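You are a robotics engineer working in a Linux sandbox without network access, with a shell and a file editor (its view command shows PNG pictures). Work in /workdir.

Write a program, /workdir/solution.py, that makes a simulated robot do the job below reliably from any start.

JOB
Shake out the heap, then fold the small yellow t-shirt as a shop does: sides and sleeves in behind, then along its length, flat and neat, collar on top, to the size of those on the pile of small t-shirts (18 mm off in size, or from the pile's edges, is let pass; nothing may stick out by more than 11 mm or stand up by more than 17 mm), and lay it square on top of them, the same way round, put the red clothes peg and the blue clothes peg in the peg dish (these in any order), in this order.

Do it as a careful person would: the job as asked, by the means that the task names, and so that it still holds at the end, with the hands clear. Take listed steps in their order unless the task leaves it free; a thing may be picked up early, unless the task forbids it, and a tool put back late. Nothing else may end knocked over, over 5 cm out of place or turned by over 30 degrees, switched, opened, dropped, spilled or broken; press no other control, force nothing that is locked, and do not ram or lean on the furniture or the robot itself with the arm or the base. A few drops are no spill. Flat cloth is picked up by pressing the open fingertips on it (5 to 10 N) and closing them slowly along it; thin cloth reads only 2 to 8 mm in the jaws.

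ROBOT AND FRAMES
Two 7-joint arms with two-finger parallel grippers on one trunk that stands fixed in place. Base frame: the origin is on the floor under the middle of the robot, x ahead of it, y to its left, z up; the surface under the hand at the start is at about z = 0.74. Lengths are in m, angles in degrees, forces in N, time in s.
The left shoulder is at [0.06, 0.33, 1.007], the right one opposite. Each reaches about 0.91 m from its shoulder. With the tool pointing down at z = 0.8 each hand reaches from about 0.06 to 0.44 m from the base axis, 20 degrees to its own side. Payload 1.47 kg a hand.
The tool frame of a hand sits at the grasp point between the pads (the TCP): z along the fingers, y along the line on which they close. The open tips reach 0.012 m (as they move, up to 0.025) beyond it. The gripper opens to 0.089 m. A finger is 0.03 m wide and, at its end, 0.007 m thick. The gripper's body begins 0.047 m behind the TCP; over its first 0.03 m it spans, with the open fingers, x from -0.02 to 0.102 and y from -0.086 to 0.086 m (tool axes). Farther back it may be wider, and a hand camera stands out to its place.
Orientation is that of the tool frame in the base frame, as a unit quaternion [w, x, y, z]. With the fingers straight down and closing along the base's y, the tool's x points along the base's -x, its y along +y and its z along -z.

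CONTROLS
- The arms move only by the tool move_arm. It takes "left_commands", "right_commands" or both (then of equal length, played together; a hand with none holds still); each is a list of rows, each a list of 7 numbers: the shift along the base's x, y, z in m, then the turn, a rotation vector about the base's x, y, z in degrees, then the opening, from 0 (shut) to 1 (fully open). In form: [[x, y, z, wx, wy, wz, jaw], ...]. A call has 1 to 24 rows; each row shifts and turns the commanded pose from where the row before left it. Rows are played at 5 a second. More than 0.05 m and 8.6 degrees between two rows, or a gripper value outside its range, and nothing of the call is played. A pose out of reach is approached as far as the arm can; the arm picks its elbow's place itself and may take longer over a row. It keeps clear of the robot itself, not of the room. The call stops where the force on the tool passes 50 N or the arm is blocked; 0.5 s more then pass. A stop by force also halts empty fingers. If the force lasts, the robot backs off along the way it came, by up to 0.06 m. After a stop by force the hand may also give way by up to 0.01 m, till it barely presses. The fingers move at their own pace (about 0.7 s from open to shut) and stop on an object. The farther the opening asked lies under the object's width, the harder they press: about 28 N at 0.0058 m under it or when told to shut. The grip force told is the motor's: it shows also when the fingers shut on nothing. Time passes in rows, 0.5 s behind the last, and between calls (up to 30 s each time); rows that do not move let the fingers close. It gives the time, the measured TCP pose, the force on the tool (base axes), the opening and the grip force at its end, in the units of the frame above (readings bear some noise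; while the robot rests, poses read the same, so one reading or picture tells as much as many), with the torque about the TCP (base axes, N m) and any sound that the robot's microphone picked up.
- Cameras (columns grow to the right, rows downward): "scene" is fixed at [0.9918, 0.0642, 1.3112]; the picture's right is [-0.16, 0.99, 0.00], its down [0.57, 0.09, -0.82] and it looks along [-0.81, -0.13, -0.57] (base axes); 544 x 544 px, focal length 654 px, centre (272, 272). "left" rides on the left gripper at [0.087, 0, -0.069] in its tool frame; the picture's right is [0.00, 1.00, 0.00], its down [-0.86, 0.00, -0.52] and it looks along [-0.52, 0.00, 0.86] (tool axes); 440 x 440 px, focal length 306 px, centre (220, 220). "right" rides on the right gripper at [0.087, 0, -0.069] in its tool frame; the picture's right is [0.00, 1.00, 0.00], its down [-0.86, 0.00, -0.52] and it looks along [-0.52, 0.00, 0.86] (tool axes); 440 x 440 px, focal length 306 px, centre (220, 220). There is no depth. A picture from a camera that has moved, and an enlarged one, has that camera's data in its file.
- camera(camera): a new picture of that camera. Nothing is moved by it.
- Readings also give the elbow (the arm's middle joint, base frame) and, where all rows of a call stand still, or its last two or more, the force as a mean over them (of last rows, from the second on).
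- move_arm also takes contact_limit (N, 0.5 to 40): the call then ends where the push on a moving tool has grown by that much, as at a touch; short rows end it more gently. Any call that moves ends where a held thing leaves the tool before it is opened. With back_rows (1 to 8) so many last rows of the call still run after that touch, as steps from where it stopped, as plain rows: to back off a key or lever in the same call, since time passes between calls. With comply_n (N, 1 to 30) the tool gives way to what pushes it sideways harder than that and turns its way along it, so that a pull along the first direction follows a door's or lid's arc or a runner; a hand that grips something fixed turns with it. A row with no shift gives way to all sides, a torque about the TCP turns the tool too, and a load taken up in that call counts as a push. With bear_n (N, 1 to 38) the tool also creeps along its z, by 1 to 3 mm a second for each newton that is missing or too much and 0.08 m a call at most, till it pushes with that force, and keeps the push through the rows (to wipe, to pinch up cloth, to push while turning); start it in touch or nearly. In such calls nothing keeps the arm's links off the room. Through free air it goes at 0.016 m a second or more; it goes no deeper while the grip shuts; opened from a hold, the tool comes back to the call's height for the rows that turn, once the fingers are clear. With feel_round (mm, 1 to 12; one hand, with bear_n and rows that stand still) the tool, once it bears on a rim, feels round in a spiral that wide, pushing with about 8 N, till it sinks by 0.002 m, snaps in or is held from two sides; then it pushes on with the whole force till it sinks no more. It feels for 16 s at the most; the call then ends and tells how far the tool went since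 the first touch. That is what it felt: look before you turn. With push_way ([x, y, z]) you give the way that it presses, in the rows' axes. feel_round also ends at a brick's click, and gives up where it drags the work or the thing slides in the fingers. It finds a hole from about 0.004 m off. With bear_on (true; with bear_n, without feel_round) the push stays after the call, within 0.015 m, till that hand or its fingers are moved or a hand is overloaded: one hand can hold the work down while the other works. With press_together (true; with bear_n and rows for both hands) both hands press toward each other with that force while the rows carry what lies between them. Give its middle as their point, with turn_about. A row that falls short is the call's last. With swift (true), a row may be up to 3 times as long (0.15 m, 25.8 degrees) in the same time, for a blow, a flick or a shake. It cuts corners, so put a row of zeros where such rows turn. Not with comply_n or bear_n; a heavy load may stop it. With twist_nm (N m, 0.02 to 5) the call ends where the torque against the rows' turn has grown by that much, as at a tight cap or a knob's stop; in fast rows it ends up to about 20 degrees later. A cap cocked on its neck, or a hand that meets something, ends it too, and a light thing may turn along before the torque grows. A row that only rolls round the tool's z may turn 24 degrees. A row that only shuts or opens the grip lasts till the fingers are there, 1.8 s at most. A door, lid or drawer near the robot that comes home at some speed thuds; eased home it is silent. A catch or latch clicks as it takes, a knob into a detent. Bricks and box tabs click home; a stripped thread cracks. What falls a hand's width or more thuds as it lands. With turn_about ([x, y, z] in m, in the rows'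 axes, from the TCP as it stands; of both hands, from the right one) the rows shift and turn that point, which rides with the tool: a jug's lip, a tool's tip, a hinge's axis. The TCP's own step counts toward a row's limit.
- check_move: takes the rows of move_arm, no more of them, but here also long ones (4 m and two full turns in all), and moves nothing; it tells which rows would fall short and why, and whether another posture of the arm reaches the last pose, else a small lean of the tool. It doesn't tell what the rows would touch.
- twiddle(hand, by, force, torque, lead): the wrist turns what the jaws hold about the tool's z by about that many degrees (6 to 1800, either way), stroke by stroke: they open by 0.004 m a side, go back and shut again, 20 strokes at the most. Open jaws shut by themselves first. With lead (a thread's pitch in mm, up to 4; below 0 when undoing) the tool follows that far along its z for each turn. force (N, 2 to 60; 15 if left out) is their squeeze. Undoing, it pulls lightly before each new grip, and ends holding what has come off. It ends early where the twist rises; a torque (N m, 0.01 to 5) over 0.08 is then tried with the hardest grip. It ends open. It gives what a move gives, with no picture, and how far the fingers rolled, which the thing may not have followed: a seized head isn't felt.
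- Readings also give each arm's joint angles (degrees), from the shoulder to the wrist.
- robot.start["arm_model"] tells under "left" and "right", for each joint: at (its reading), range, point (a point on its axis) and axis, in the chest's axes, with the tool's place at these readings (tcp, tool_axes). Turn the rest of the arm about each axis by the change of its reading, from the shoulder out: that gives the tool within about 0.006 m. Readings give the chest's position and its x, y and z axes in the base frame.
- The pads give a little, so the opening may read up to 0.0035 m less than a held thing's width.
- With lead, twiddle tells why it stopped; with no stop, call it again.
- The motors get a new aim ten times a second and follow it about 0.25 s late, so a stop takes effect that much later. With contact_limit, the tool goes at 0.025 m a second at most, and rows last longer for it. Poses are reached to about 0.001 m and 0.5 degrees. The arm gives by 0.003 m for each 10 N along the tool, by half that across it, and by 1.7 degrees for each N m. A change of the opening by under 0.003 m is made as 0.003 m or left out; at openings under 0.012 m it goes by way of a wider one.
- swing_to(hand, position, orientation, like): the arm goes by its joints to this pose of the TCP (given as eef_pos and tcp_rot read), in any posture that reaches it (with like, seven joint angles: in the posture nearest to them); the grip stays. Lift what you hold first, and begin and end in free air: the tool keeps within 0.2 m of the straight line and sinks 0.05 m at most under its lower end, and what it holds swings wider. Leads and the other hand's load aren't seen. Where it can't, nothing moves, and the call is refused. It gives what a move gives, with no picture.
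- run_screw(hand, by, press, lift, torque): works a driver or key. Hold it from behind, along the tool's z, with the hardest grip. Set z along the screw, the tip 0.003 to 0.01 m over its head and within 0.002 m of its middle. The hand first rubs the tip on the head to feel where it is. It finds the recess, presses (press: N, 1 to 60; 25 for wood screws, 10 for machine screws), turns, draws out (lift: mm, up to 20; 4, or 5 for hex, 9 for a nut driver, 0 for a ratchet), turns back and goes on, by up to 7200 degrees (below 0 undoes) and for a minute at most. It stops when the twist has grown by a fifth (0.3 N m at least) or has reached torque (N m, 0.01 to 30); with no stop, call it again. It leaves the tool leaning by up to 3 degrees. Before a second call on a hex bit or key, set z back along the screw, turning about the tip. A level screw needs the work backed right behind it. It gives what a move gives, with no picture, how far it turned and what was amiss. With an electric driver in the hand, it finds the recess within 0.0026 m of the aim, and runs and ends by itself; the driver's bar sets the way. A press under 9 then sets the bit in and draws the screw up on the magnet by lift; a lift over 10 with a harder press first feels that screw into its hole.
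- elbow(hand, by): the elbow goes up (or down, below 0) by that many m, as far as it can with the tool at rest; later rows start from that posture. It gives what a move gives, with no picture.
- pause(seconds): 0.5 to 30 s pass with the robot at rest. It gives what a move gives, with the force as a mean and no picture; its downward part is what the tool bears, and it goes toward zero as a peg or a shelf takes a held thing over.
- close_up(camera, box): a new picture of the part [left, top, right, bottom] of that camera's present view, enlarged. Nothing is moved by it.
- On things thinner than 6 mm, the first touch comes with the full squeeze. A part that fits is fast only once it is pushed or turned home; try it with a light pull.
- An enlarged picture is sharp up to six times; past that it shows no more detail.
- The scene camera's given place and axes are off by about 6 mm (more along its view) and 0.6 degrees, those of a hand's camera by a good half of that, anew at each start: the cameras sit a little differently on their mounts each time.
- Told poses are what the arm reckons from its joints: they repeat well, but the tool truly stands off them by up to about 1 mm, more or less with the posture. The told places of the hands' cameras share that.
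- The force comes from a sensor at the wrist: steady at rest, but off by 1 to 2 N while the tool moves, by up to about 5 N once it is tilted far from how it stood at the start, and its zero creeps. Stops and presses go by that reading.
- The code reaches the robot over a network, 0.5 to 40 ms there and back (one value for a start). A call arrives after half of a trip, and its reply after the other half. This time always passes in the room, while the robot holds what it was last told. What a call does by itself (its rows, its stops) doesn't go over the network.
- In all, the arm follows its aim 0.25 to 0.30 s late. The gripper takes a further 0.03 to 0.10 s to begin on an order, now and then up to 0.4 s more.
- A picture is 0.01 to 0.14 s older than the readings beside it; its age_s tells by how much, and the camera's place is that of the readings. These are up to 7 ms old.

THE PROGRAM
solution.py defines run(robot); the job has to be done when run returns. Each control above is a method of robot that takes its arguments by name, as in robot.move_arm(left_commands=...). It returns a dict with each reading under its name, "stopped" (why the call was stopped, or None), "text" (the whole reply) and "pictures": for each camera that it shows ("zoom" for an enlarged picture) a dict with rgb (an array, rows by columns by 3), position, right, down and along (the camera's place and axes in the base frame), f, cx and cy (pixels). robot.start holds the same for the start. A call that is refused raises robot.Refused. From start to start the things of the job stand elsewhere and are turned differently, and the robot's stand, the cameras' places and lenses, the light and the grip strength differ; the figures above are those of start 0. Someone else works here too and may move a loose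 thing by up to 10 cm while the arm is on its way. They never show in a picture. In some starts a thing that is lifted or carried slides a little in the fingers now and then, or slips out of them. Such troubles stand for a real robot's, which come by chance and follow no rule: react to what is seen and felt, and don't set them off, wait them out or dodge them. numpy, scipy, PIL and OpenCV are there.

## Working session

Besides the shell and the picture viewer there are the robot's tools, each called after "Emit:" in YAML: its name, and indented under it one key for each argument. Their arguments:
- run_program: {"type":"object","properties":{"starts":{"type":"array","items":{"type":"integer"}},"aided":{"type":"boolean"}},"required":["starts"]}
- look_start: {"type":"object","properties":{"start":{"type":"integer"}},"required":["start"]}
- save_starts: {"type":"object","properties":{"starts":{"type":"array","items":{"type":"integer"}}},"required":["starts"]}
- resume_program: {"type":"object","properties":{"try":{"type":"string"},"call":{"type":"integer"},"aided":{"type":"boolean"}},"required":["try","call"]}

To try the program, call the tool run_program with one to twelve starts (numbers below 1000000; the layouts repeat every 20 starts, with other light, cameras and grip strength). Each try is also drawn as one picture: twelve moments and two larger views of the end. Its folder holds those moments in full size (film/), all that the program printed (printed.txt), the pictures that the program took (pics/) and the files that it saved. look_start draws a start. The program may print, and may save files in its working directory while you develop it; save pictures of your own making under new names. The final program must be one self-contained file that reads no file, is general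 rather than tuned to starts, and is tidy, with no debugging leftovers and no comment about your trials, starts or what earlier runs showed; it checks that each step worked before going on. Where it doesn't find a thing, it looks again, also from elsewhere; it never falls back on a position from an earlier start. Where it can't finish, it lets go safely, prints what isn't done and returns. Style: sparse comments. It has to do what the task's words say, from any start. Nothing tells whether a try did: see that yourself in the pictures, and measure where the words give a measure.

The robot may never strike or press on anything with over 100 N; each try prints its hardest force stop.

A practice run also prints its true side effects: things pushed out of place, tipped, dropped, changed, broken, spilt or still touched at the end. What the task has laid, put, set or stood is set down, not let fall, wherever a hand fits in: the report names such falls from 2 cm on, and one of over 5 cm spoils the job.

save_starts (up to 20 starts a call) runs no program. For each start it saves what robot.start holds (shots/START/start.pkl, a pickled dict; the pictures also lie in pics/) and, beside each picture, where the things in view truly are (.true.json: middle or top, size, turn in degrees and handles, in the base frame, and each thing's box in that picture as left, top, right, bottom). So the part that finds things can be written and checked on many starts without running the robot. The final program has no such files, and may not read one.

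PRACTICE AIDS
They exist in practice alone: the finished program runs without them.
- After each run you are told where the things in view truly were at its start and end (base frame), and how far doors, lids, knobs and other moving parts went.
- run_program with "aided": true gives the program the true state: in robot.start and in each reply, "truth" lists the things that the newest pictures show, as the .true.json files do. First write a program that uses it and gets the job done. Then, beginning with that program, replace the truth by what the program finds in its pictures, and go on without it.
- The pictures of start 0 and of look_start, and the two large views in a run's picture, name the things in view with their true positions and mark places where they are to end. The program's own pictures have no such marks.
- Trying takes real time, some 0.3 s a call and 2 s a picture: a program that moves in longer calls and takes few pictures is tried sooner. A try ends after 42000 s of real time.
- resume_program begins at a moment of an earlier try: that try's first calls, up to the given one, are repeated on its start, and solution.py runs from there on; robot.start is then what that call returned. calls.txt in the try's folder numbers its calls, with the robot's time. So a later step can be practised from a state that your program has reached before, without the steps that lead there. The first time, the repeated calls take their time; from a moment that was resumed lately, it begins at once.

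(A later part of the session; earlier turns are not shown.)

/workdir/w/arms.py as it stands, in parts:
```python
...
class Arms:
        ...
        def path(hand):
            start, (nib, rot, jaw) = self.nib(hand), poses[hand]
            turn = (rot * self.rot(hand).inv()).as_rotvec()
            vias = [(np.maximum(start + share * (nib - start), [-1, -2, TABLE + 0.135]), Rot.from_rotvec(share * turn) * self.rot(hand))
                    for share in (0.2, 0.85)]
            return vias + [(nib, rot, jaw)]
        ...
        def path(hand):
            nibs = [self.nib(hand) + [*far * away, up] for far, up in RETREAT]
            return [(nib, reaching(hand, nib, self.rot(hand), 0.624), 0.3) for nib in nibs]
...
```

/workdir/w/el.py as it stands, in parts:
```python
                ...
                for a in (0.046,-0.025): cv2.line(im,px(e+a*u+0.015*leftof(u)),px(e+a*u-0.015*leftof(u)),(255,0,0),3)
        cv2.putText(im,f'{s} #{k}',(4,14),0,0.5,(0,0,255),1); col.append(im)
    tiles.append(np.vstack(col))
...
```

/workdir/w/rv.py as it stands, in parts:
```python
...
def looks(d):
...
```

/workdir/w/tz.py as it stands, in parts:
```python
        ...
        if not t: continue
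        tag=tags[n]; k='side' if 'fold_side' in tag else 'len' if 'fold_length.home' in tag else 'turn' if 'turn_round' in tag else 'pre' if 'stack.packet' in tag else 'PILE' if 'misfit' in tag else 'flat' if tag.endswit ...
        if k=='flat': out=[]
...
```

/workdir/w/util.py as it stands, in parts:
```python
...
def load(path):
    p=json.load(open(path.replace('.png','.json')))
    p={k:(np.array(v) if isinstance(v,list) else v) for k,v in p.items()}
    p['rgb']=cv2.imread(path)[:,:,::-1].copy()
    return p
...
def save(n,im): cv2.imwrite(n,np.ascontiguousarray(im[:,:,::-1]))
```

View /workdir/w/a.png

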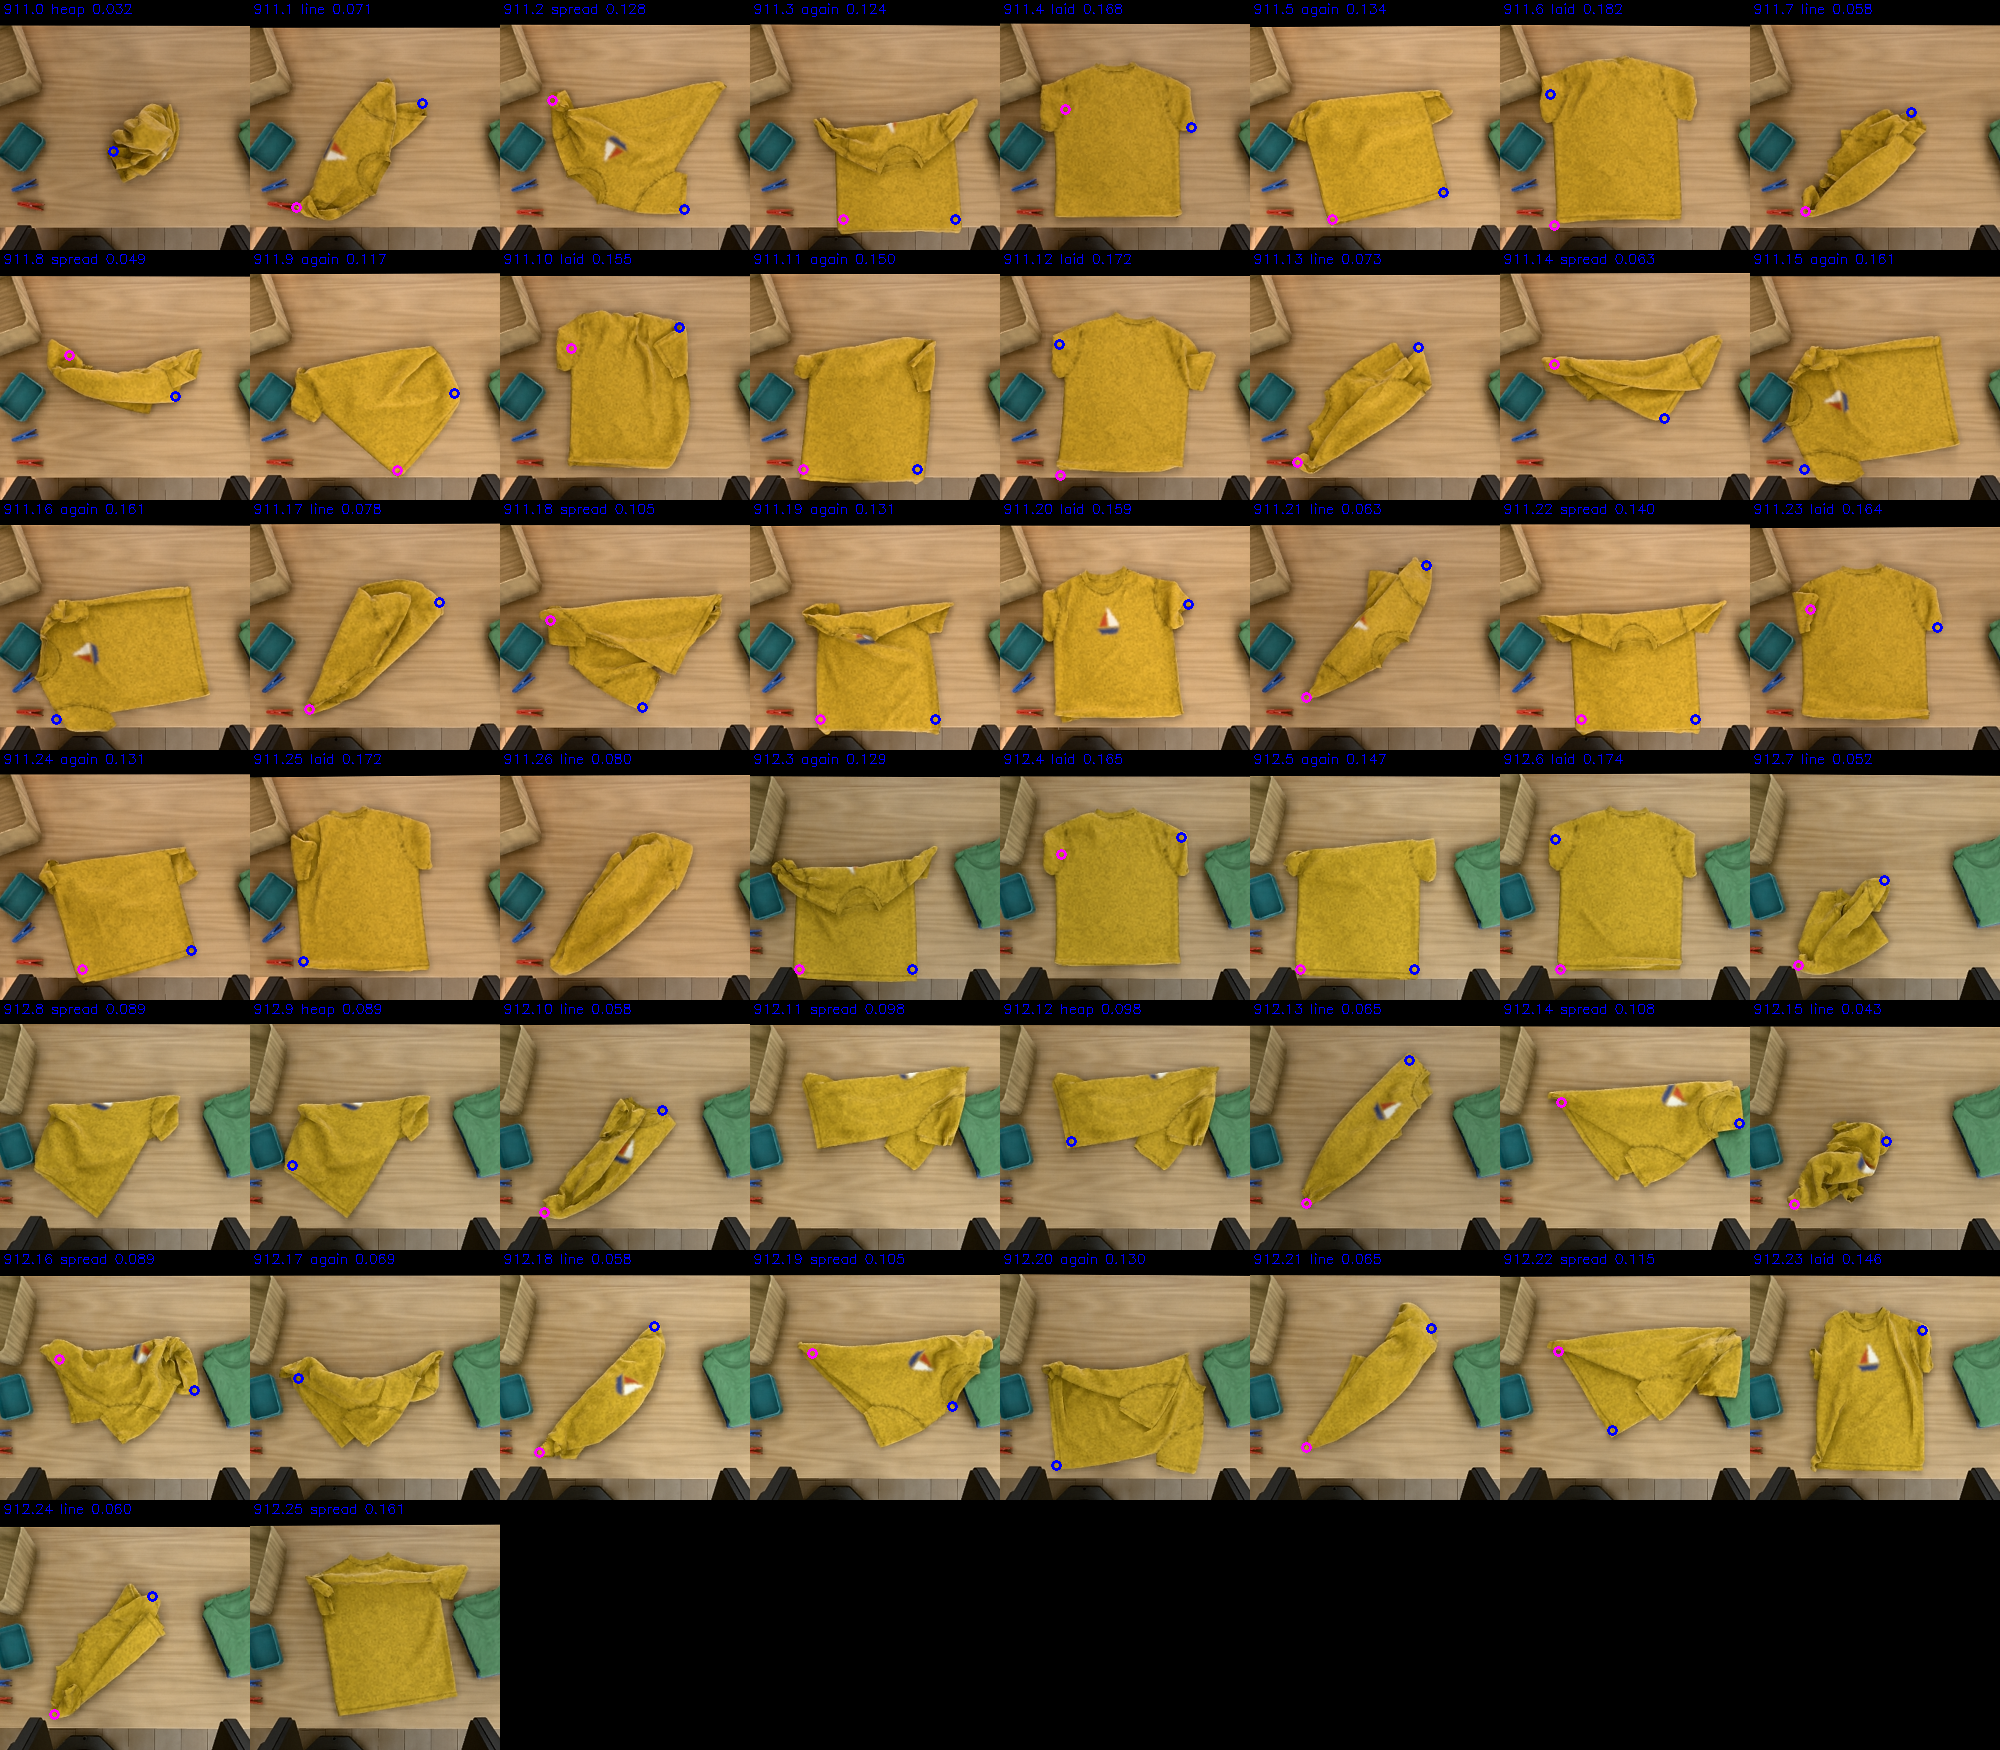

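```bash
cd /workdir; for s in 905 911 912 916 917 900 914; do echo == $s; grep -h "^flat\|^STATE\|^gap" runs/031_start$s/log.txt | awk '/^gap/{g=$0} /^flat/{f=$0} /^STATE laid/{print g" | "f}' | cut -c1-190; done; echo; awk '/^side/{p=1} /^REDO/{if(p) exit} p' runs/031_start911/log.txt | sed 's/ J\[[^]]*\]//g; s/do_shirt.//' | cut -c1-210 | head -70
```

```text
== 905
gap 0.3307 1.3949 travel 0.32 True [0. 0.] | flat [ 0.459 -0.236] -7.8621 area 0.1587 len 0.4434 half 0.1763 askew -0.0256 sleeves 0.2102
gap 0.3443 1.141 travel 0.32 True [0. 0.] | flat [ 0.457 -0.237] -6.7417 area 0.1613 len 0.4349 half 0.1777 askew -0.0069 sleeves 0.2066
gap 0.3485 1.3111 travel 0.32 True [0. 0.] | flat [ 0.448 -0.247] -3.5935 area 0.1652 len 0.4377 half 0.1784 askew 0.0082 sleeves 0.21
gap 0.3302 1.5388 travel 0.32 True [0. 0.] | flat [ 0.456 -0.236] -6.766 area 0.1511 len 0.4421 half 0.1715 askew -0.0116 sleeves 0.1763
== 911
gap 0.3392 1.85 travel 0.39 True [0. 0.] | flat [ 0.426 -0.24 ] 1.2248 area 0.1685 len 0.451 half 0.181 askew 0.0058 sleeves 0.2217
gap 0.3473 1.0 travel 0.39 True [0. 0.] | flat [ 0.419 -0.242] 2.1748 area 0.1825 len 0.4764 half 0.1837 askew -0.0019 sleeves 0.2174
gap 0.2873 1.95 travel 0.37 True [0. 0.] | flat [ 0.425 -0.255] -5.4766 area 0.1559 len 0.4555 half 0.1731 askew 0.0115 sleeves 0.1546
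gap 0.3402 2.15 travel 0.39 True [0. 0.] | flat [ 0.412 -0.245] -4.7202 area 0.1729 len 0.4634 half 0.1821 askew 0.0021 sleeves 0.2288
gap 0.3475 1.5 travel 0.39 True [0. 0.] | flat [ 0.424 -0.243] 4.8954 area 0.159 len 0.44 half 0.1806 askew 0.0088 sleeves 0.2021
gap 0.3407 2.25 travel 0.39 True [0. 0.] | flat [ 0.42 -0.23] 0.1818 area 0.1642 len 0.4536 half 0.1821 askew -0.0078 sleeves 0.2075
gap 0.3354 1.3 travel 0.39 True [0. 0.] | flat [ 0.416 -0.233] 4.8232 area 0.172 len 0.4786 half 0.1826 askew -0.0062 sleeves 0.187
== 912
gap 0.3402 2.0 travel 0.38 True [0. 0.] | flat [ 0.442 -0.238] 0.6019 area 0.1654 len 0.4599 half 0.18 askew 0.0053 sleeves 0.2058
gap 0.3428 1.8 travel 0.38 True [0. 0.] | flat [ 0.426 -0.242] -2.0362 area 0.174 len 0.4781 half 0.1806 askew -0.0056 sleeves 0.214
gap 0.3038 1.35 travel 0.37 True [0. 0.] | flat [ 0.424 -0.245] 0.288 area 0.1466 len 0.478 half 0.158 askew 0.004 sleeves 0.1775
== 916
gap 0.3414 1.15 travel 0.38 True [0. 0.] | flat [ 0.422 -0.252] 2.8536 area 0.1692 len 0.4491 half 0.1812 askew 0.0168 sleeves 0.224
gap 0.3132 1.8 travel 0.37 True [0. 0.] | flat [ 0.409 -0.25 ] -3.6214 area 0.1684 len 0.4789 half 0.177 askew 0.0014 sleeves 0.2005
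== 917
gap 0.3541 1.5 travel 0.43 False [0. 0.] | flat [ 0.371 -0.222] -0.3703 area 0.1717 len 0.461 half 0.1801 askew 0.012 sleeves 0.2202
gap 0.3446 1.85 travel 0.43 False [0. 0.] | flat [ 0.363 -0.247] 1.0726 area 0.1743 len 0.4813 half 0.1772 askew -0.0079 sleeves 0.2205
== 900
gap 0.343 1.6749 travel 0.43 False [0. 0.] | flat [ 0.371 -0.23 ] 6.677 area 0.1762 len 0.4816 half 0.1803 askew -0.0006 sleeves 0.2223
gap 0.343 1.5205 travel 0.43 False [0. 0.] | flat [ 0.378 -0.232] 6.0843 area 0.1741 len 0.477 half 0.1793 askew 0.0021 sleeves 0.2104
== 914
gap 0.3177 1.3165 travel 0.43 False [0. 0.] | flat [ 0.361 -0.233] -5.1354 area 0.1701 len 0.4805 half 0.1731 askew 0.0109 sleeves 0.2229
gap 0.3419 2.8644 travel 0.43 False [0. 0.] | flat [ 0.37  -0.229] 3.2932 area 0.1716 len 0.4681 half 0.1815 askew -0.026 sleeves 0.2381
gap 0.3327 1.3717 travel 0.43 False [0. 0.] | flat [ 0.38  -0.237] 5.2735 area 0.1751 len 0.4728 half 0.1812 askew 0.0065 sleeves 0.2095
gap 0.3455 2.0234 travel 0.43 False [0. 0.] | flat [ 0.374 -0.233] -0.5851 area 0.1711 len 0.4714 half 0.1792 askew 0.0165 sleeves 0.2069

side 1 [ 0.419 -0.242] 2.1748 excess 0.0801 0.1161
  stand left [ 0.417 -0.058] 0.0 0 0
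  stand right [ 0.803 -0.014] 0.028 55 0
#93 [170.2s/4760] fold_side.pinch.travel l:[ 0.404 -0.056  0.838] F[-0.4 -0.3  0.3] w0.0405 r:[ 0.782 -0.045  0.839] F[-0.3  0.5 -0.5] w0.0391
#94 [171.6s/4841] fold_side.pinch l:[ 0.404 -0.056  0.768] F[-0.2 -0.4  0.8] w0.0405 r:[ 0.782 -0.045  0.771] F[-0.5  0.2  3.2] w0.0396
#95 [174.3s/5128] fold_side.pinch l:[ 0.404 -0.056  0.779] F[-0.4 -0.4  0.4] w0.0 r:[ 0.781 -0.046  0.782] F[-0.2  0.1 -0.4] w0.0064
#96 [175.1s/5203] fold_side.pinch l:[ 0.404 -0.056  0.776] F[-0.4 -0.3  0.4] w0.0 r:[ 0.781 -0.046  0.777] F[-0.3  0.3 -0.2] w0.0064
#97 [177.5s/5270] fold_side.pinch.release l:[ 0.403 -0.056  0.846] F[-0.6 -0.3  0.3] w0.0269 r:[ 0.781 -0.046  0.846] F[-0.2  0.4 -0.3] w0.0265
#98 [180.8s/5279] fold_side.home.park.travel l:[0.56  0.2   1.044] F[-0.5 -0.4  0.3] w0.0888 r:[ 0.47  -0.27   1.262] F[-0.2  0.5 -0.5] w0.0883
#99 look right fold_side.home.look
side 1 [ 0.417 -0.242] 2.4639 excess 0.0834 0.1059
  stand left [ 0.423 -0.056] 0.0 0 0
  stand right [ 0.809 -0.022] 0.028 55 0
#100 [183.2s/5288] fold_side.pinch.travel l:[ 0.407 -0.054  0.839] F[-0.3 -0.7  0.6] w0.0405 r:[ 0.787 -0.051  0.842] F[0.5 1.1 2.1] w0.0405
#101 [185.2s/5357] fold_side.pinch l:[ 0.407 -0.053  0.768] F[-1.1  0.4  3.3] w0.04 r:[ 0.787 -0.053  0.77 ] F[-1.1  0.5  7. ] w0.04
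#102 [187.9s/5524] fold_side.pinch l:[ 0.408 -0.053  0.78 ] F[-0.3 -0.5  0.4] w0.0 r:[ 0.786 -0.054  0.779] F[-0.3  0.3 -0.3] w0.0069
#103 [188.7s/5577] fold_side.pinch l:[ 0.408 -0.053  0.776] F[-0.5 -0.5  0.3] w0.0 r:[ 0.786 -0.054  0.778] F[-0.2  0.4 -0.2] w0.0069
#104 [191.1s/5630] fold_side.pinch.release l:[ 0.407 -0.053  0.846] F[-0.3 -0.3  0.3] w0.0269 r:[ 0.785 -0.055  0.846] F[-0.4  0.5 -0.2] w0.0269
#105 [194.4s/5639] fold_side.home.park.travel l:[0.56  0.2   1.044] F[-0.3 -0.2  0.1] w0.0888 r:[ 0.469 -0.27   1.261] F[-0.2  0.7 -0.5] w0.0883
#106 look right fold_side.home.look
side 1 [ 0.42  -0.238] 1.5071 excess 0.0815 0.1127
  stand left [ 0.417 -0.063] 0.0 0 0
  stand right [ 0.808 -0.018] 0.035 55 0
#107 [197.3s/5648] fold_side.pinch.travel l:[ 0.404 -0.06   0.838] F[-0.4 -0.4  0.3] w0.04 r:[ 0.782 -0.054  0.838] F[-0.5  0.8 -0.6] w0.04
#108 [198.9s/5681] fold_side.pinch l:[ 0.404 -0.06   0.768] F[-1.   0.5  3.3] w0.04 r:[ 0.783 -0.055  0.77 ] F[0.  0.7 1.6] w0.04
#109 [201.6s/5845] fold_side.pinch l:[ 0.404 -0.06   0.782] F[-0.5 -0.3  0.2] w0.0 r:[ 0.782 -0.055  0.782] F[-0.5  0.4 -0.7] w0.0071
#110 [202.3s/5894] fold_side.pinch l:[ 0.404 -0.06   0.775] F[-0.5 -0.4  0.4] w0.0 r:[ 0.783 -0.055  0.778] F[ 0.   0.4 -0.4] w0.0071
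#111 [204.7s/5976] fold_side.pinch.release l:[ 0.404 -0.059  0.845] F[-0.4 -0.3  0.3] w0.0269 r:[ 0.782 -0.055  0.846] F[-0.3  0.5 -0.3] w0.026
#112 [208.0s/5984] fold_side.home.park.travel l:[0.559 0.2   1.044] F[-0.6 -0.4  0.3] w0.0883 r:[ 0.469 -0.269  1.261] F[-0.1  0.6 -0.3] w0.0888
#113 look right fold_side.home.look
side 1 [ 0.424 -0.237] 1.2961 excess 0.0836 0.113
```

```bash
cd /workdir; echo 912; grep -h "behind\|seat\|lift\|^strip\|  back" runs/031_start912/log.txt | sed 's/ J\[[^]]*\]//g; s/do_shirt.//; s/ T\[[^]]*\]//g' | cut -c1-170 | grep -v "travel\|release" | head -40; echo; grep -h "behind" runs/031_start*/log.txt | tr '\n' ' '; echo; for s in 900 901 902 904 909 912 914 916 917; do echo $s; grep -h "^strip\|  back" runs/031_start$s/log.txt | cut -c1-220; done; grep -h -B1 "force" runs/031_start900/log.txt | cut -c1-250 | head
```

```text
912
strip [ 0.412 -0.225] -6.9277 0.4872 [0.202 0.207 0.21  0.214 0.215 0.217 0.217 0.216 0.216 0.216 0.217 0.217 0.215 0.214 0.214 0.214 0.214 0.218 0.227 0.224]
strip [ 0.457 -0.226] -8.4282 0.4702 [-2.     0.201  0.203  0.208  0.212  0.216  0.216  0.219  0.216  0.218  0.218  0.219  0.217  0.216  0.214  0.214  0.212  0.214  0.216
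  seat [0.004 0.003]
  back 0.19 collar 0.2882 seen 0.2851 skew [ 0.001 -0.002] [-0.132  0.084] [-0.11   0.113]
strip [ 0.5   -0.245] -10.205 0.2548 [-2.     0.176  0.213  0.213  0.211  0.213  0.214  0.221  0.228  0.223  0.223  0.226  0.225  0.178  0.01  -2.    -2.    -2.    -2.   
#160 [304.6s/7998] stack.lift.gather l:[ 0.483 -0.101  0.766] F[-0.4  0.7  4.5] w0.0709 r:[ 0.509 -0.255  0.766] F[ 0.7 -0.3  4.8] w0.0709
  seat [0.006 0.007]
#161 [308.6s/8207] stack.lift.gather l:[ 0.504 -0.1    0.769] F[-4.  -0.2 13.8] w0.0112 r:[ 0.532 -0.25   0.769] F[-3.3 -1.9 15.6] w0.0123
#162 [310.9s/8337] stack.lift.gather l:[ 0.504 -0.095  0.78 ] F[-0.2 -0.9 -0.1] w0.0072 r:[ 0.53  -0.25   0.784] F[-0.1  0.6  0.1] w0.0084
#163 [312.8s/8425] stack.lift.carry l:[ 0.555 -0.085  0.814] F[-0.3 -0.7 -0.3] w0.0072 r:[ 0.579 -0.241  0.812] F[ 0.2  0.4 -0.2] w0.008
#164 look left stack.lift.cloth.look
#165 look right stack.lift.cloth.look
  behind 0.0022
#166 [314.8s/8514] stack.lift.lay_over.carry l:[ 0.516 -0.093  0.78 ] F[-0.4 -0.8  0.8] w0.0072 r:[ 0.543 -0.248  0.781] F[0.6 0.4 1.6] w0.0084
#172 [325.3s/8618] stack.lift.gather l:[ 0.493 -0.092  0.765] F[-0.2  0.8  4.2] w0.0775 r:[ 0.508 -0.246  0.764] F[ 0.8 -0.7  4.7] w0.0781
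  seat [0.007 0.007]
#173 [328.9s/8770] stack.lift.gather l:[ 0.518 -0.092  0.769] F[-4.1 -0.5 13.8] w0.0108 r:[ 0.533 -0.244  0.769] F[-3.4 -1.5 14.5] w0.0116
#174 [330.6s/8862] stack.lift.gather l:[ 0.518 -0.087  0.781] F[-0.3 -1.3 -0.2] w0.008 r:[ 0.532 -0.244  0.783] F[ 0.1  0.8 -0.1] w0.008
#175 [332.4s/8956] stack.lift.carry l:[ 0.57  -0.08   0.814] F[-0.4 -0.7 -0.4] w0.008 r:[ 0.583 -0.236  0.815] F[0.2 0.4 0. ] w0.008
#176 look left stack.lift.cloth.look
#177 look right stack.lift.cloth.look
  behind 0.002
#178 [333.6s/9038] stack.lift.lay_over.carry l:[ 0.53  -0.086  0.781] F[ 0.1 -0.8  0.5] w0.008 r:[ 0.543 -0.242  0.781] F[0.7 0.3 1.5] w0.008
#184 [343.6s/9150] stack.lift.gather l:[ 0.505 -0.09   0.763] F[-0.3  0.2  3.6] w0.0825 r:[ 0.51  -0.245  0.762] F[ 0.6 -0.5  4.7] w0.0825
  seat [0.008 0.007]
#185 [347.3s/9273] stack.lift.gather l:[ 0.533 -0.089  0.769] F[-4.2  0.  14.5] w0.012 r:[ 0.539 -0.242  0.769] F[-3.2 -1.9 14.9] w0.0116
#186 [349.1s/9369] stack.lift.gather l:[ 0.532 -0.084  0.78 ] F[-0.3 -0.9  0. ] w0.0087 r:[ 0.536 -0.242  0.783] F[ 0.2  0.5 -0.2] w0.0084
#187 [350.1s/9413] stack.lift.carry l:[ 0.583 -0.076  0.814] F[-0.3 -0.8 -0.4] w0.0087 r:[ 0.588 -0.234  0.815] F[0.1 0.2 0.2] w0.0084
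#188 look left stack.lift.cloth.look
#189 look right stack.lift.cloth.look
  behind 0.0022
#190 [351.4s/9469] stack.lift.lay_over.carry l:[ 0.544 -0.082  0.78 ] F[ 0.  -0.3  0.9] w0.0087 r:[ 0.549 -0.24   0.78 ] F[0.9 0.5 1.5] w0.0084

  behind 0.0   behind 0.0   behind 0.0   behind 0.0001   behind 0.0022   behind 0.002   behind 0.0022   behind 0.0   behind 0.0004   behind 0.0   behind 0.0 
900
strip [ 0.357 -0.228] 3.0364 0.4898 [0.179 0.187 0.191 0.195 0.197 0.199 0.203 0.205 0.207 0.209 0.209 0.207 0.209 0.207 0.207 0.207 0.211 0.213 0.215 0.217]
  back 0.09 collar 0.4078 seen 0.2811 skew [-0.003  0.001] [-0.1    0.105] [-0.108  0.11 ]
strip [ 0.406 -0.223] 2.6266 0.3608 [-2.     0.09   0.156  0.201  0.204  0.207  0.207  0.209  0.209  0.208  0.209  0.211  0.212  0.215  0.217  0.217  0.217  0.218  0.214  0.15 ]
  back 0.02 collar 0.3488 seen 0.3205 skew [-0.001  0.029] [-0.109  0.314] [-0.109  0.106]
strip [ 0.554 -0.224] 5.9057 0.2275 [-2.    -2.    -2.    -2.    -2.    -2.     0.152  0.206  0.212  0.216  0.216  0.217  0.214  0.215  0.208  0.164  0.088  0.06  -2.    -2.   ]
901
strip [ 0.359 -0.253] -3.045 0.479 [0.205 0.213 0.215 0.219 0.219 0.221 0.221 0.223 0.221 0.221 0.221 0.219 0.215 0.213 0.209 0.209 0.206 0.215 0.221 0.227]
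  back 0.14 collar 0.347 seen 0.346 skew [-0.001 -0.   ] [-0.132  0.097] [-0.116  0.11 ]
strip [ 0.455 -0.273] -6.105 0.2535 [-2.    -2.    -2.    -2.     0.22   0.225  0.226  0.223  0.222  0.22   0.22   0.223  0.227  0.232  0.231  0.202  0.15  -2.    -2.    -2.   ]
902
strip [ 0.365 -0.229] -11.8148 0.4821 [0.157 0.164 0.174 0.178 0.187 0.193 0.194 0.198 0.198 0.2   0.202 0.2   0.201 0.201 0.204 0.204 0.205 0.209 0.211 0.216]
  back 0.15 collar 0.3401 seen 0.3368 skew [0.016 0.014] [-0.124  0.096] [-0.11   0.104]
strip [ 0.456 -0.26 ] -13.629 0.2459 [-2.    -2.    -2.     0.     0.209  0.208  0.204  0.206  0.207  0.21   0.211  0.215  0.216  0.219  0.218  0.192  0.116 -2.    -2.    -2.   ]
904
strip [ 0.366 -0.232] -0.2947 0.476 [0.17  0.176 0.176 0.182 0.186 0.19  0.192 0.194 0.196 0.198 0.2   0.2   0.2   0.2   0.198 0.2   0.2   0.204 0.208 0.21 ]
strip [ 0.396 -0.23 ] -0.3549 0.4678 [0.162 0.174 0.176 0.182 0.184 0.188 0.188 0.19  0.196 0.196 0.196 0.2   0.204 0.202 0.2   0.2   0.202 0.202 0.206 0.208]
  back 0.135 collar 0.3408 seen 0.3445 skew [ 0.004 -0.003] [-0.116  0.095] [-0.112  0.098]
strip [ 0.498 -0.235] -3.367 0.2514 [-2.    -2.    -2.    -2.     0.198  0.2    0.2    0.2    0.204  0.204  0.204  0.208  0.21   0.212  0.214  0.212  0.16  -2.    -2.    -2.   ]
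909
strip [ 0.413 -0.216] -2.0454 0.4782 [0.19  0.196 0.2   0.202 0.206 0.206 0.208 0.208 0.21  0.21  0.208 0.208 0.21  0.208 0.206 0.206 0.206 0.21  0.216 0.224]
strip [ 0.439 -0.215] -2.5342 0.4533 [0.192 0.196 0.198 0.204 0.204 0.208 0.21  0.21  0.208 0.206 0.208 0.208 0.21  0.21  0.208 0.206 0.208 0.212 0.216 0.22 ]
  back 0.16 collar 0.3013 seen 0.3162 skew [0.002 0.001] [-0.132  0.093] [-0.115  0.11 ]
strip [ 0.517 -0.226] -7.5116 0.2473 [-2.    -2.    -2.     0.211  0.214  0.211  0.212  0.211  0.214  0.216  0.218  0.224  0.226  0.224  0.174  0.122 -2.    -2.    -2.    -2.   ]
912
strip [ 0.412 -0.225] -6.9277 0.4872 [0.202 0.207 0.21  0.214 0.215 0.217 0.217 0.216 0.216 0.216 0.217 0.217 0.215 0.214 0.214 0.214 0.214 0.218 0.227 0.224]
strip [ 0.457 -0.226] -8.4282 0.4702 [-2.     0.201  0.203  0.208  0.212  0.216  0.216  0.219  0.216  0.218  0.218  0.219  0.217  0.216  0.214  0.214  0.212  0.214  0.216  0.227]
  back 0.19 collar 0.2882 seen 0.2851 skew [ 0.001 -0.002] [-0.132  0.084] [-0.11   0.113]
strip [ 0.5   -0.245] -10.205 0.2548 [-2.     0.176  0.213  0.213  0.211  0.213  0.214  0.221  0.228  0.223  0.223  0.226  0.225  0.178  0.01  -2.    -2.    -2.    -2.    -2.   ]
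914
strip [ 0.351 -0.199] -10.3866 0.4827 [0.198 0.209 0.214 0.219 0.195 0.19  0.197 0.198 0.205 0.205 0.207 0.209 0.212 0.211 0.215 0.214 0.216 0.218 0.22  0.222]
  back 0.12 collar 0.3707 seen 0.3723 skew [-0.013  0.012] [-0.116  0.101] [-0.116  0.102]
strip [ 0.479 -0.23 ] -12.9378 0.2483 [-2.    -2.    -2.    -2.    -2.     0.093  0.216  0.22   0.219  0.234  0.24   0.27   0.277  0.267  0.248  0.236  0.222  0.173  0.004 -2.   ]
strip [ 0.362 -0.214] 0.3167 0.4785 [0.158 0.168 0.178 0.184 0.188 0.192 0.198 0.198 0.204 0.204 0.206 0.208 0.206 0.204 0.204 0.206 0.2   0.204 0.206 0.208]
  back 0.11 collar 0.3765 seen 0.3658 skew [ 0.015 -0.   ] [-0.118  0.092] [-0.11   0.098]
strip [ 0.488 -0.212] -2.9375 0.2534 [-2.    -2.    -2.    -2.    -2.     0.182  0.21   0.208  0.208  0.208  0.208  0.212  0.208  0.21   0.21   0.214  0.212  0.19   0.016 -2.   ]
strip [ 0.36  -0.215] -3.79 0.477 [0.179 0.184 0.188 0.188 0.195 0.198 0.202 0.206 0.209 0.209 0.213 0.211 0.213 0.211 0.213 0.212 0.214 0.216 0.218 0.218]
  back 0.1 collar 0.385 seen 0.3736 skew [-0.011 -0.002] [-0.126  0.118] [-0.115  0.1  ]
strip [ 0.496 -0.231] -5.674 0.2442 [-2.    -2.    -2.    -2.    -2.    -2.     0.214  0.216  0.215  0.217  0.217  0.217  0.219  0.219  0.217  0.217  0.217  0.194  0.13  -2.   ]
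916
strip [ 0.393 -0.226] -8.0994 0.4896 [0.182 0.188 0.192 0.196 0.199 0.203 0.206 0.207 0.208 0.208 0.208 0.21  0.21  0.21  0.211 0.212 0.212 0.215 0.212 0.213]
strip [ 0.459 -0.233] -8.3037 0.4554 [-2.     0.014  0.168  0.19   0.192  0.199  0.202  0.204  0.207  0.211  0.209  0.21   0.209  0.211  0.208  0.21   0.215  0.21   0.212  0.213]
  back 0.19 collar 0.2734 seen 0.2881 skew [ 0.006 -0.013] [-0.127  0.091] [-0.11   0.102]
strip [ 0.499 -0.247] -13.8297 0.2594 [-2.     0.205  0.214  0.212  0.212  0.213  0.214  0.214  0.216  0.213  0.216  0.216  0.218  0.184  0.016 -2.    -2.    -2.    -2.    -2.   ]
917
strip [ 0.356 -0.222] -3.1694 0.4845 [0.172 0.178 0.18  0.188 0.192 0.198 0.198 0.202 0.206 0.206 0.208 0.208 0.21  0.208 0.208 0.21  0.21  0.212 0.208 0.21 ]
  back 0.115 collar 0.3775 seen 0.3889 skew [-0.002  0.006] [-0.113  0.134] [-0.108  0.104]
strip [ 0.486 -0.235] -4.7641 0.2554 [-2.    -2.    -2.    -2.    -2.     0.108  0.216  0.211  0.208  0.211  0.211  0.215  0.212  0.212  0.215  0.217  0.218  0.188  0.032 -2.   ]
#43 [74.6s/1566] do_shirt.spread.pinch.travel l:[0.701 0.023 0.848] F[1.  0.  1.7] w0.046 J[ 43  55 -19  61 -10  61  82] r:[ 0.402 -0.375  0.843] F[-0.1  0.3  0. ] w0.04 J[ 60 -29 -69 149 -36  49 -33]
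     > stopped in row 5 (left hand): the force on the tool passed its limit at 50 N (the readings are from after the stop); the commanded pose is now the measured one
--
#436 [777.5s/18214] do_pegs.put_peg r:[0.329 0.13  0.767] F[-0.1  0.1  1. ] w0.0452 J[ 53  25   5 124  22  22 -63]
     > stopped in row 4 (right hand): the force on the tool changed by as much as was asked; the commanded pose now lies on the row's line, as far along as the tool got
--
#440 [785.3s/18260] do_pegs.put_peg r:[0.504 0.131 0.772] F[-0.6  0.1  0.9] w0.0156 J[ 74  45 -29  97  18  33  33]
     > stopped in row 4 (right hand): the force on the tool changed by as much as was asked; the commanded pose now lies on the row's line, as far along as the tool got
--
#453 [797.9s/18314] do_pegs.put_peg r:[0.402 0.145 0.767] F[0.1 0.2 1.2] w0.0448 J[ 56  32  -4 112  26  27 -62]
```

```bash
cd /workdir; cat > w/r2.py <<'E'
import sys; sys.path.insert(0,'/workdir/w')
from rv import *
size=int(sys.argv[2]); n=int(sys.argv[3]); tiles=[]
for spec in sys.argv[1].split(';'):
    s,nums=spec.split(':'); d=f'/workdir/runs/031_start{s}'; ls={l[1]:l[0] for l in looks(d)}
    for k in nums.split(','):
        im=cv2.resize(load(ls[int(k)])['rgb'],(size,size),interpolation=cv2.INTER_AREA); cv2.putText(im,f'{s} #{k}',(3,14),0,0.5,(0,0,255),1); tiles.append(im)
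tiles+=[tiles[0]*0]*(-len(tiles)%n)
save('/workdir/w/a.png',np.vstack([np.hstack(tiles[i:i+n]) for i in range(0,len(tiles),n)]))
E
for s in 900 914 912; do echo $s $(grep "look" runs/031_start$s/log.txt | grep "fold_length\|hem_over\|lift\|packet" | head -16 | awk '{sub(/do_shirt./,"",$4); print $1":"substr($4,1,18)}'); done; awk '/^strip/{p++} p==1' runs/031_start900/log.txt | sed 's/ J\[[^]]*\]//g; s/do_shirt.//; s/ T\[[^]]*\]//g' | cut -c1-200
```

```text
900 #97:fold_length.hem_ov #105:fold_length.home.l #112:fold_length.hem_ov #116:fold_length.home.l #118:packet.find.peek.l
914 #120:fold_length.hem_ov #124:fold_length.home.l #126:packet.find.peek.l #299:fold_length.hem_ov #303:fold_length.home.l #305:packet.find.peek.l #315:stack.turn_round.p #322:stack.turn_round.p #329:stack.turn_round.p #346:stack.packet.find. #352:stack.lift.cloth.l #353:stack.lift.cloth.l #360:stack.settle.misfi #367:stack.settle.misfi #374:stack.settle.misfi #501:fold_length.hem_ov
912 #116:fold_length.home.l #123:fold_length.hem_ov #127:fold_length.home.l #129:packet.find.peek.l #140:stack.turn_round.p #147:stack.turn_round.p #158:stack.packet.find. #164:stack.lift.cloth.l #165:stack.lift.cloth.l #170:stack.packet.find. #176:stack.lift.cloth.l #177:stack.lift.cloth.l #182:stack.packet.find. #188:stack.lift.cloth.l #189:stack.lift.cloth.l
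strip [ 0.357 -0.228] 3.0364 0.4898 [0.179 0.187 0.191 0.195 0.197 0.199 0.203 0.205 0.207 0.209 0.209 0.207 0.209 0.207 0.207 0.207 0.211 0.213 0.215 0.217]
#89 [157.4s/3916] fold_length.gather.travel l:[ 0.361 -0.149  0.834] F[ 0.1  0.  -0.1] w0.0408 r:[ 0.373 -0.305  0.835] F[ 0.1  0.3 -0.2] w0.0413
#90 [158.7s/3941] fold_length.gather l:[ 0.362 -0.148  0.769] F[ 0.4 -0.1  1.2] w0.0408 r:[ 0.374 -0.305  0.769] F[-0.3  0.4  0.8] w0.0413
  seat [0.004 0.003]
#91 [161.2s/4026] fold_length.gather l:[ 0.373 -0.15   0.768] F[-2.3 -0.1 10.8] w0.0092 r:[ 0.387 -0.304  0.767] F[-2.8 -0.2 10.6] w0.0088
#92 [163.3s/4126] fold_length.gather l:[ 0.375 -0.148  0.784] F[0.4 0.3 0. ] w0.0044 r:[ 0.386 -0.304  0.787] F[-0.2  0.5 -0.2] w0.004
#93 [164.7s/4191] fold_length.hem_over.carry l:[ 0.293 -0.152  0.799] F[ 0.5  0.3 -0.3] w0.0044 r:[ 0.308 -0.309  0.799] F[ 0.1  0.5 -0.1] w0.004
#94 [166.1s/4247] fold_length.hem_over.carry l:[ 0.376 -0.148  0.902] F[0.7 0.1 0.1] w0.0044 r:[ 0.397 -0.304  0.916] F[-0.1  0.7 -0.4] w0.004
     > left hand out of reach, approached as far as the arm can: row 4 (row 4: the arm is stretched; short by 0.017 m and 0.0 degrees)
#95 [168.2s/4337] fold_length.hem_over.carry l:[ 0.376 -0.148  0.902] F[ 0.8 -0.8  0. ] w0.0044 r:[ 0.426 -0.303  0.921] F[-0.8  1.1 -0.4] w0.004
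     > left hand out of reach, approached as far as the arm can: row 1 (row 1: the arm is stretched; short by 0.033 m and 0.0 degrees)
#96 [169.5s/4394] fold_length.hem_over.carry l:[ 0.38  -0.148  0.903] F[ 1.7 -2.1 -0.2] w0.0044 r:[ 0.457 -0.3    0.915] F[-1.3  2.6 -0.7] w0.004
     > left hand out of reach, approached as far as the arm can: row 1 (row 1: the arm is stretched; short by 0.033 m and 1.0 degrees)
#97 look right fold_length.hem_over.cloth.look
  back 0.09 collar 0.4078 seen 0.2811 skew [-0.003  0.001] [-0.1    0.105] [-0.108  0.11 ]
#98 [171.0s/4453] fold_length.hem_over.lay_over.carry l:[ 0.389 -0.147  0.9  ] F[ 2.5 -2.8  0.5] w0.0044 r:[ 0.478 -0.298  0.907] F[-2.9  3.7 -0.4] w0.004
     > left hand out of reach, approached as far as the arm can: row 1 (row 1: joint 6 at its end (1 is at the shoulder); short by 0.02 m and 1.0 degrees)
#99 [172.1s/4501] fold_length.hem_over.lay_over.carry l:[ 0.398 -0.145  0.897] F[ 3.5 -3.9  0. ] w0.0044 r:[ 0.497 -0.297  0.897] F[-3.8  4.6 -0.3] w0.004
     > left hand out of reach, approached as far as the arm can: row 1 (row 1: joint 6 at its end (1 is at the shoulder); short by 0.018 m and 1.0 degrees)
#100 [172.9s/4536] fold_length.hem_over.lay_over.carry l:[ 0.407 -0.143  0.892] F[ 4.8 -5.   0. ] w0.0044 r:[ 0.516 -0.295  0.887] F[-4.7  5.6 -0.1] w0.004
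     > left hand out of reach, approached as far as the arm can: row 1 (row 1: joint 6 at its end (1 is at the shoulder); short by 0.02 m and 1.0 degrees)
#101 [173.9s/4573] fold_length.hem_over.lay_over.release l:[ 0.407 -0.141  0.895] F[ 0.   0.2 -0.2] w0.0264 r:[ 0.522 -0.298  0.891] F[-0.1  0.2 -0.3] w0.0268
     > left hand out of reach, approached as far as the arm can: row 2 (row 2: joint 6 at its end (1 is at the shoulder); short by 0.003 m and 0.0 degrees)
#102 [176.7s/4619] fold_length.home.park.travel l:[0.542 0.173 1.028] F[ 0.  -0.1 -0.4] w0.0888 r:[ 0.421 -0.26   1.26 ] F[-0.4  0.3 -0.1] w0.0888
     > left hand out of reach, approached as far as the arm can: row 6 (row 6: joint 6, 7 at its end (1 is at the shoulder); short by 0.044 m and 9.0 degrees)
#103 [177.6s/4622] fold_length.home.park.travel l:[0.545 0.181 1.03 ] F[ 0.4  0.1 -0.1] w0.0888
     > left hand out of reach, approached as far as the arm can: row 2 (row 2: joint 6, 7 at its end (1 is at the shoulder); short by 0.029 m and 6.0 degrees)
#104 [184.6s/4642] fold_length.home.park.swing l:[0.56  0.21  1.045] F[ 0.2  0.3 -0.3] w0.0888
#105 look right fold_length.home.look
```

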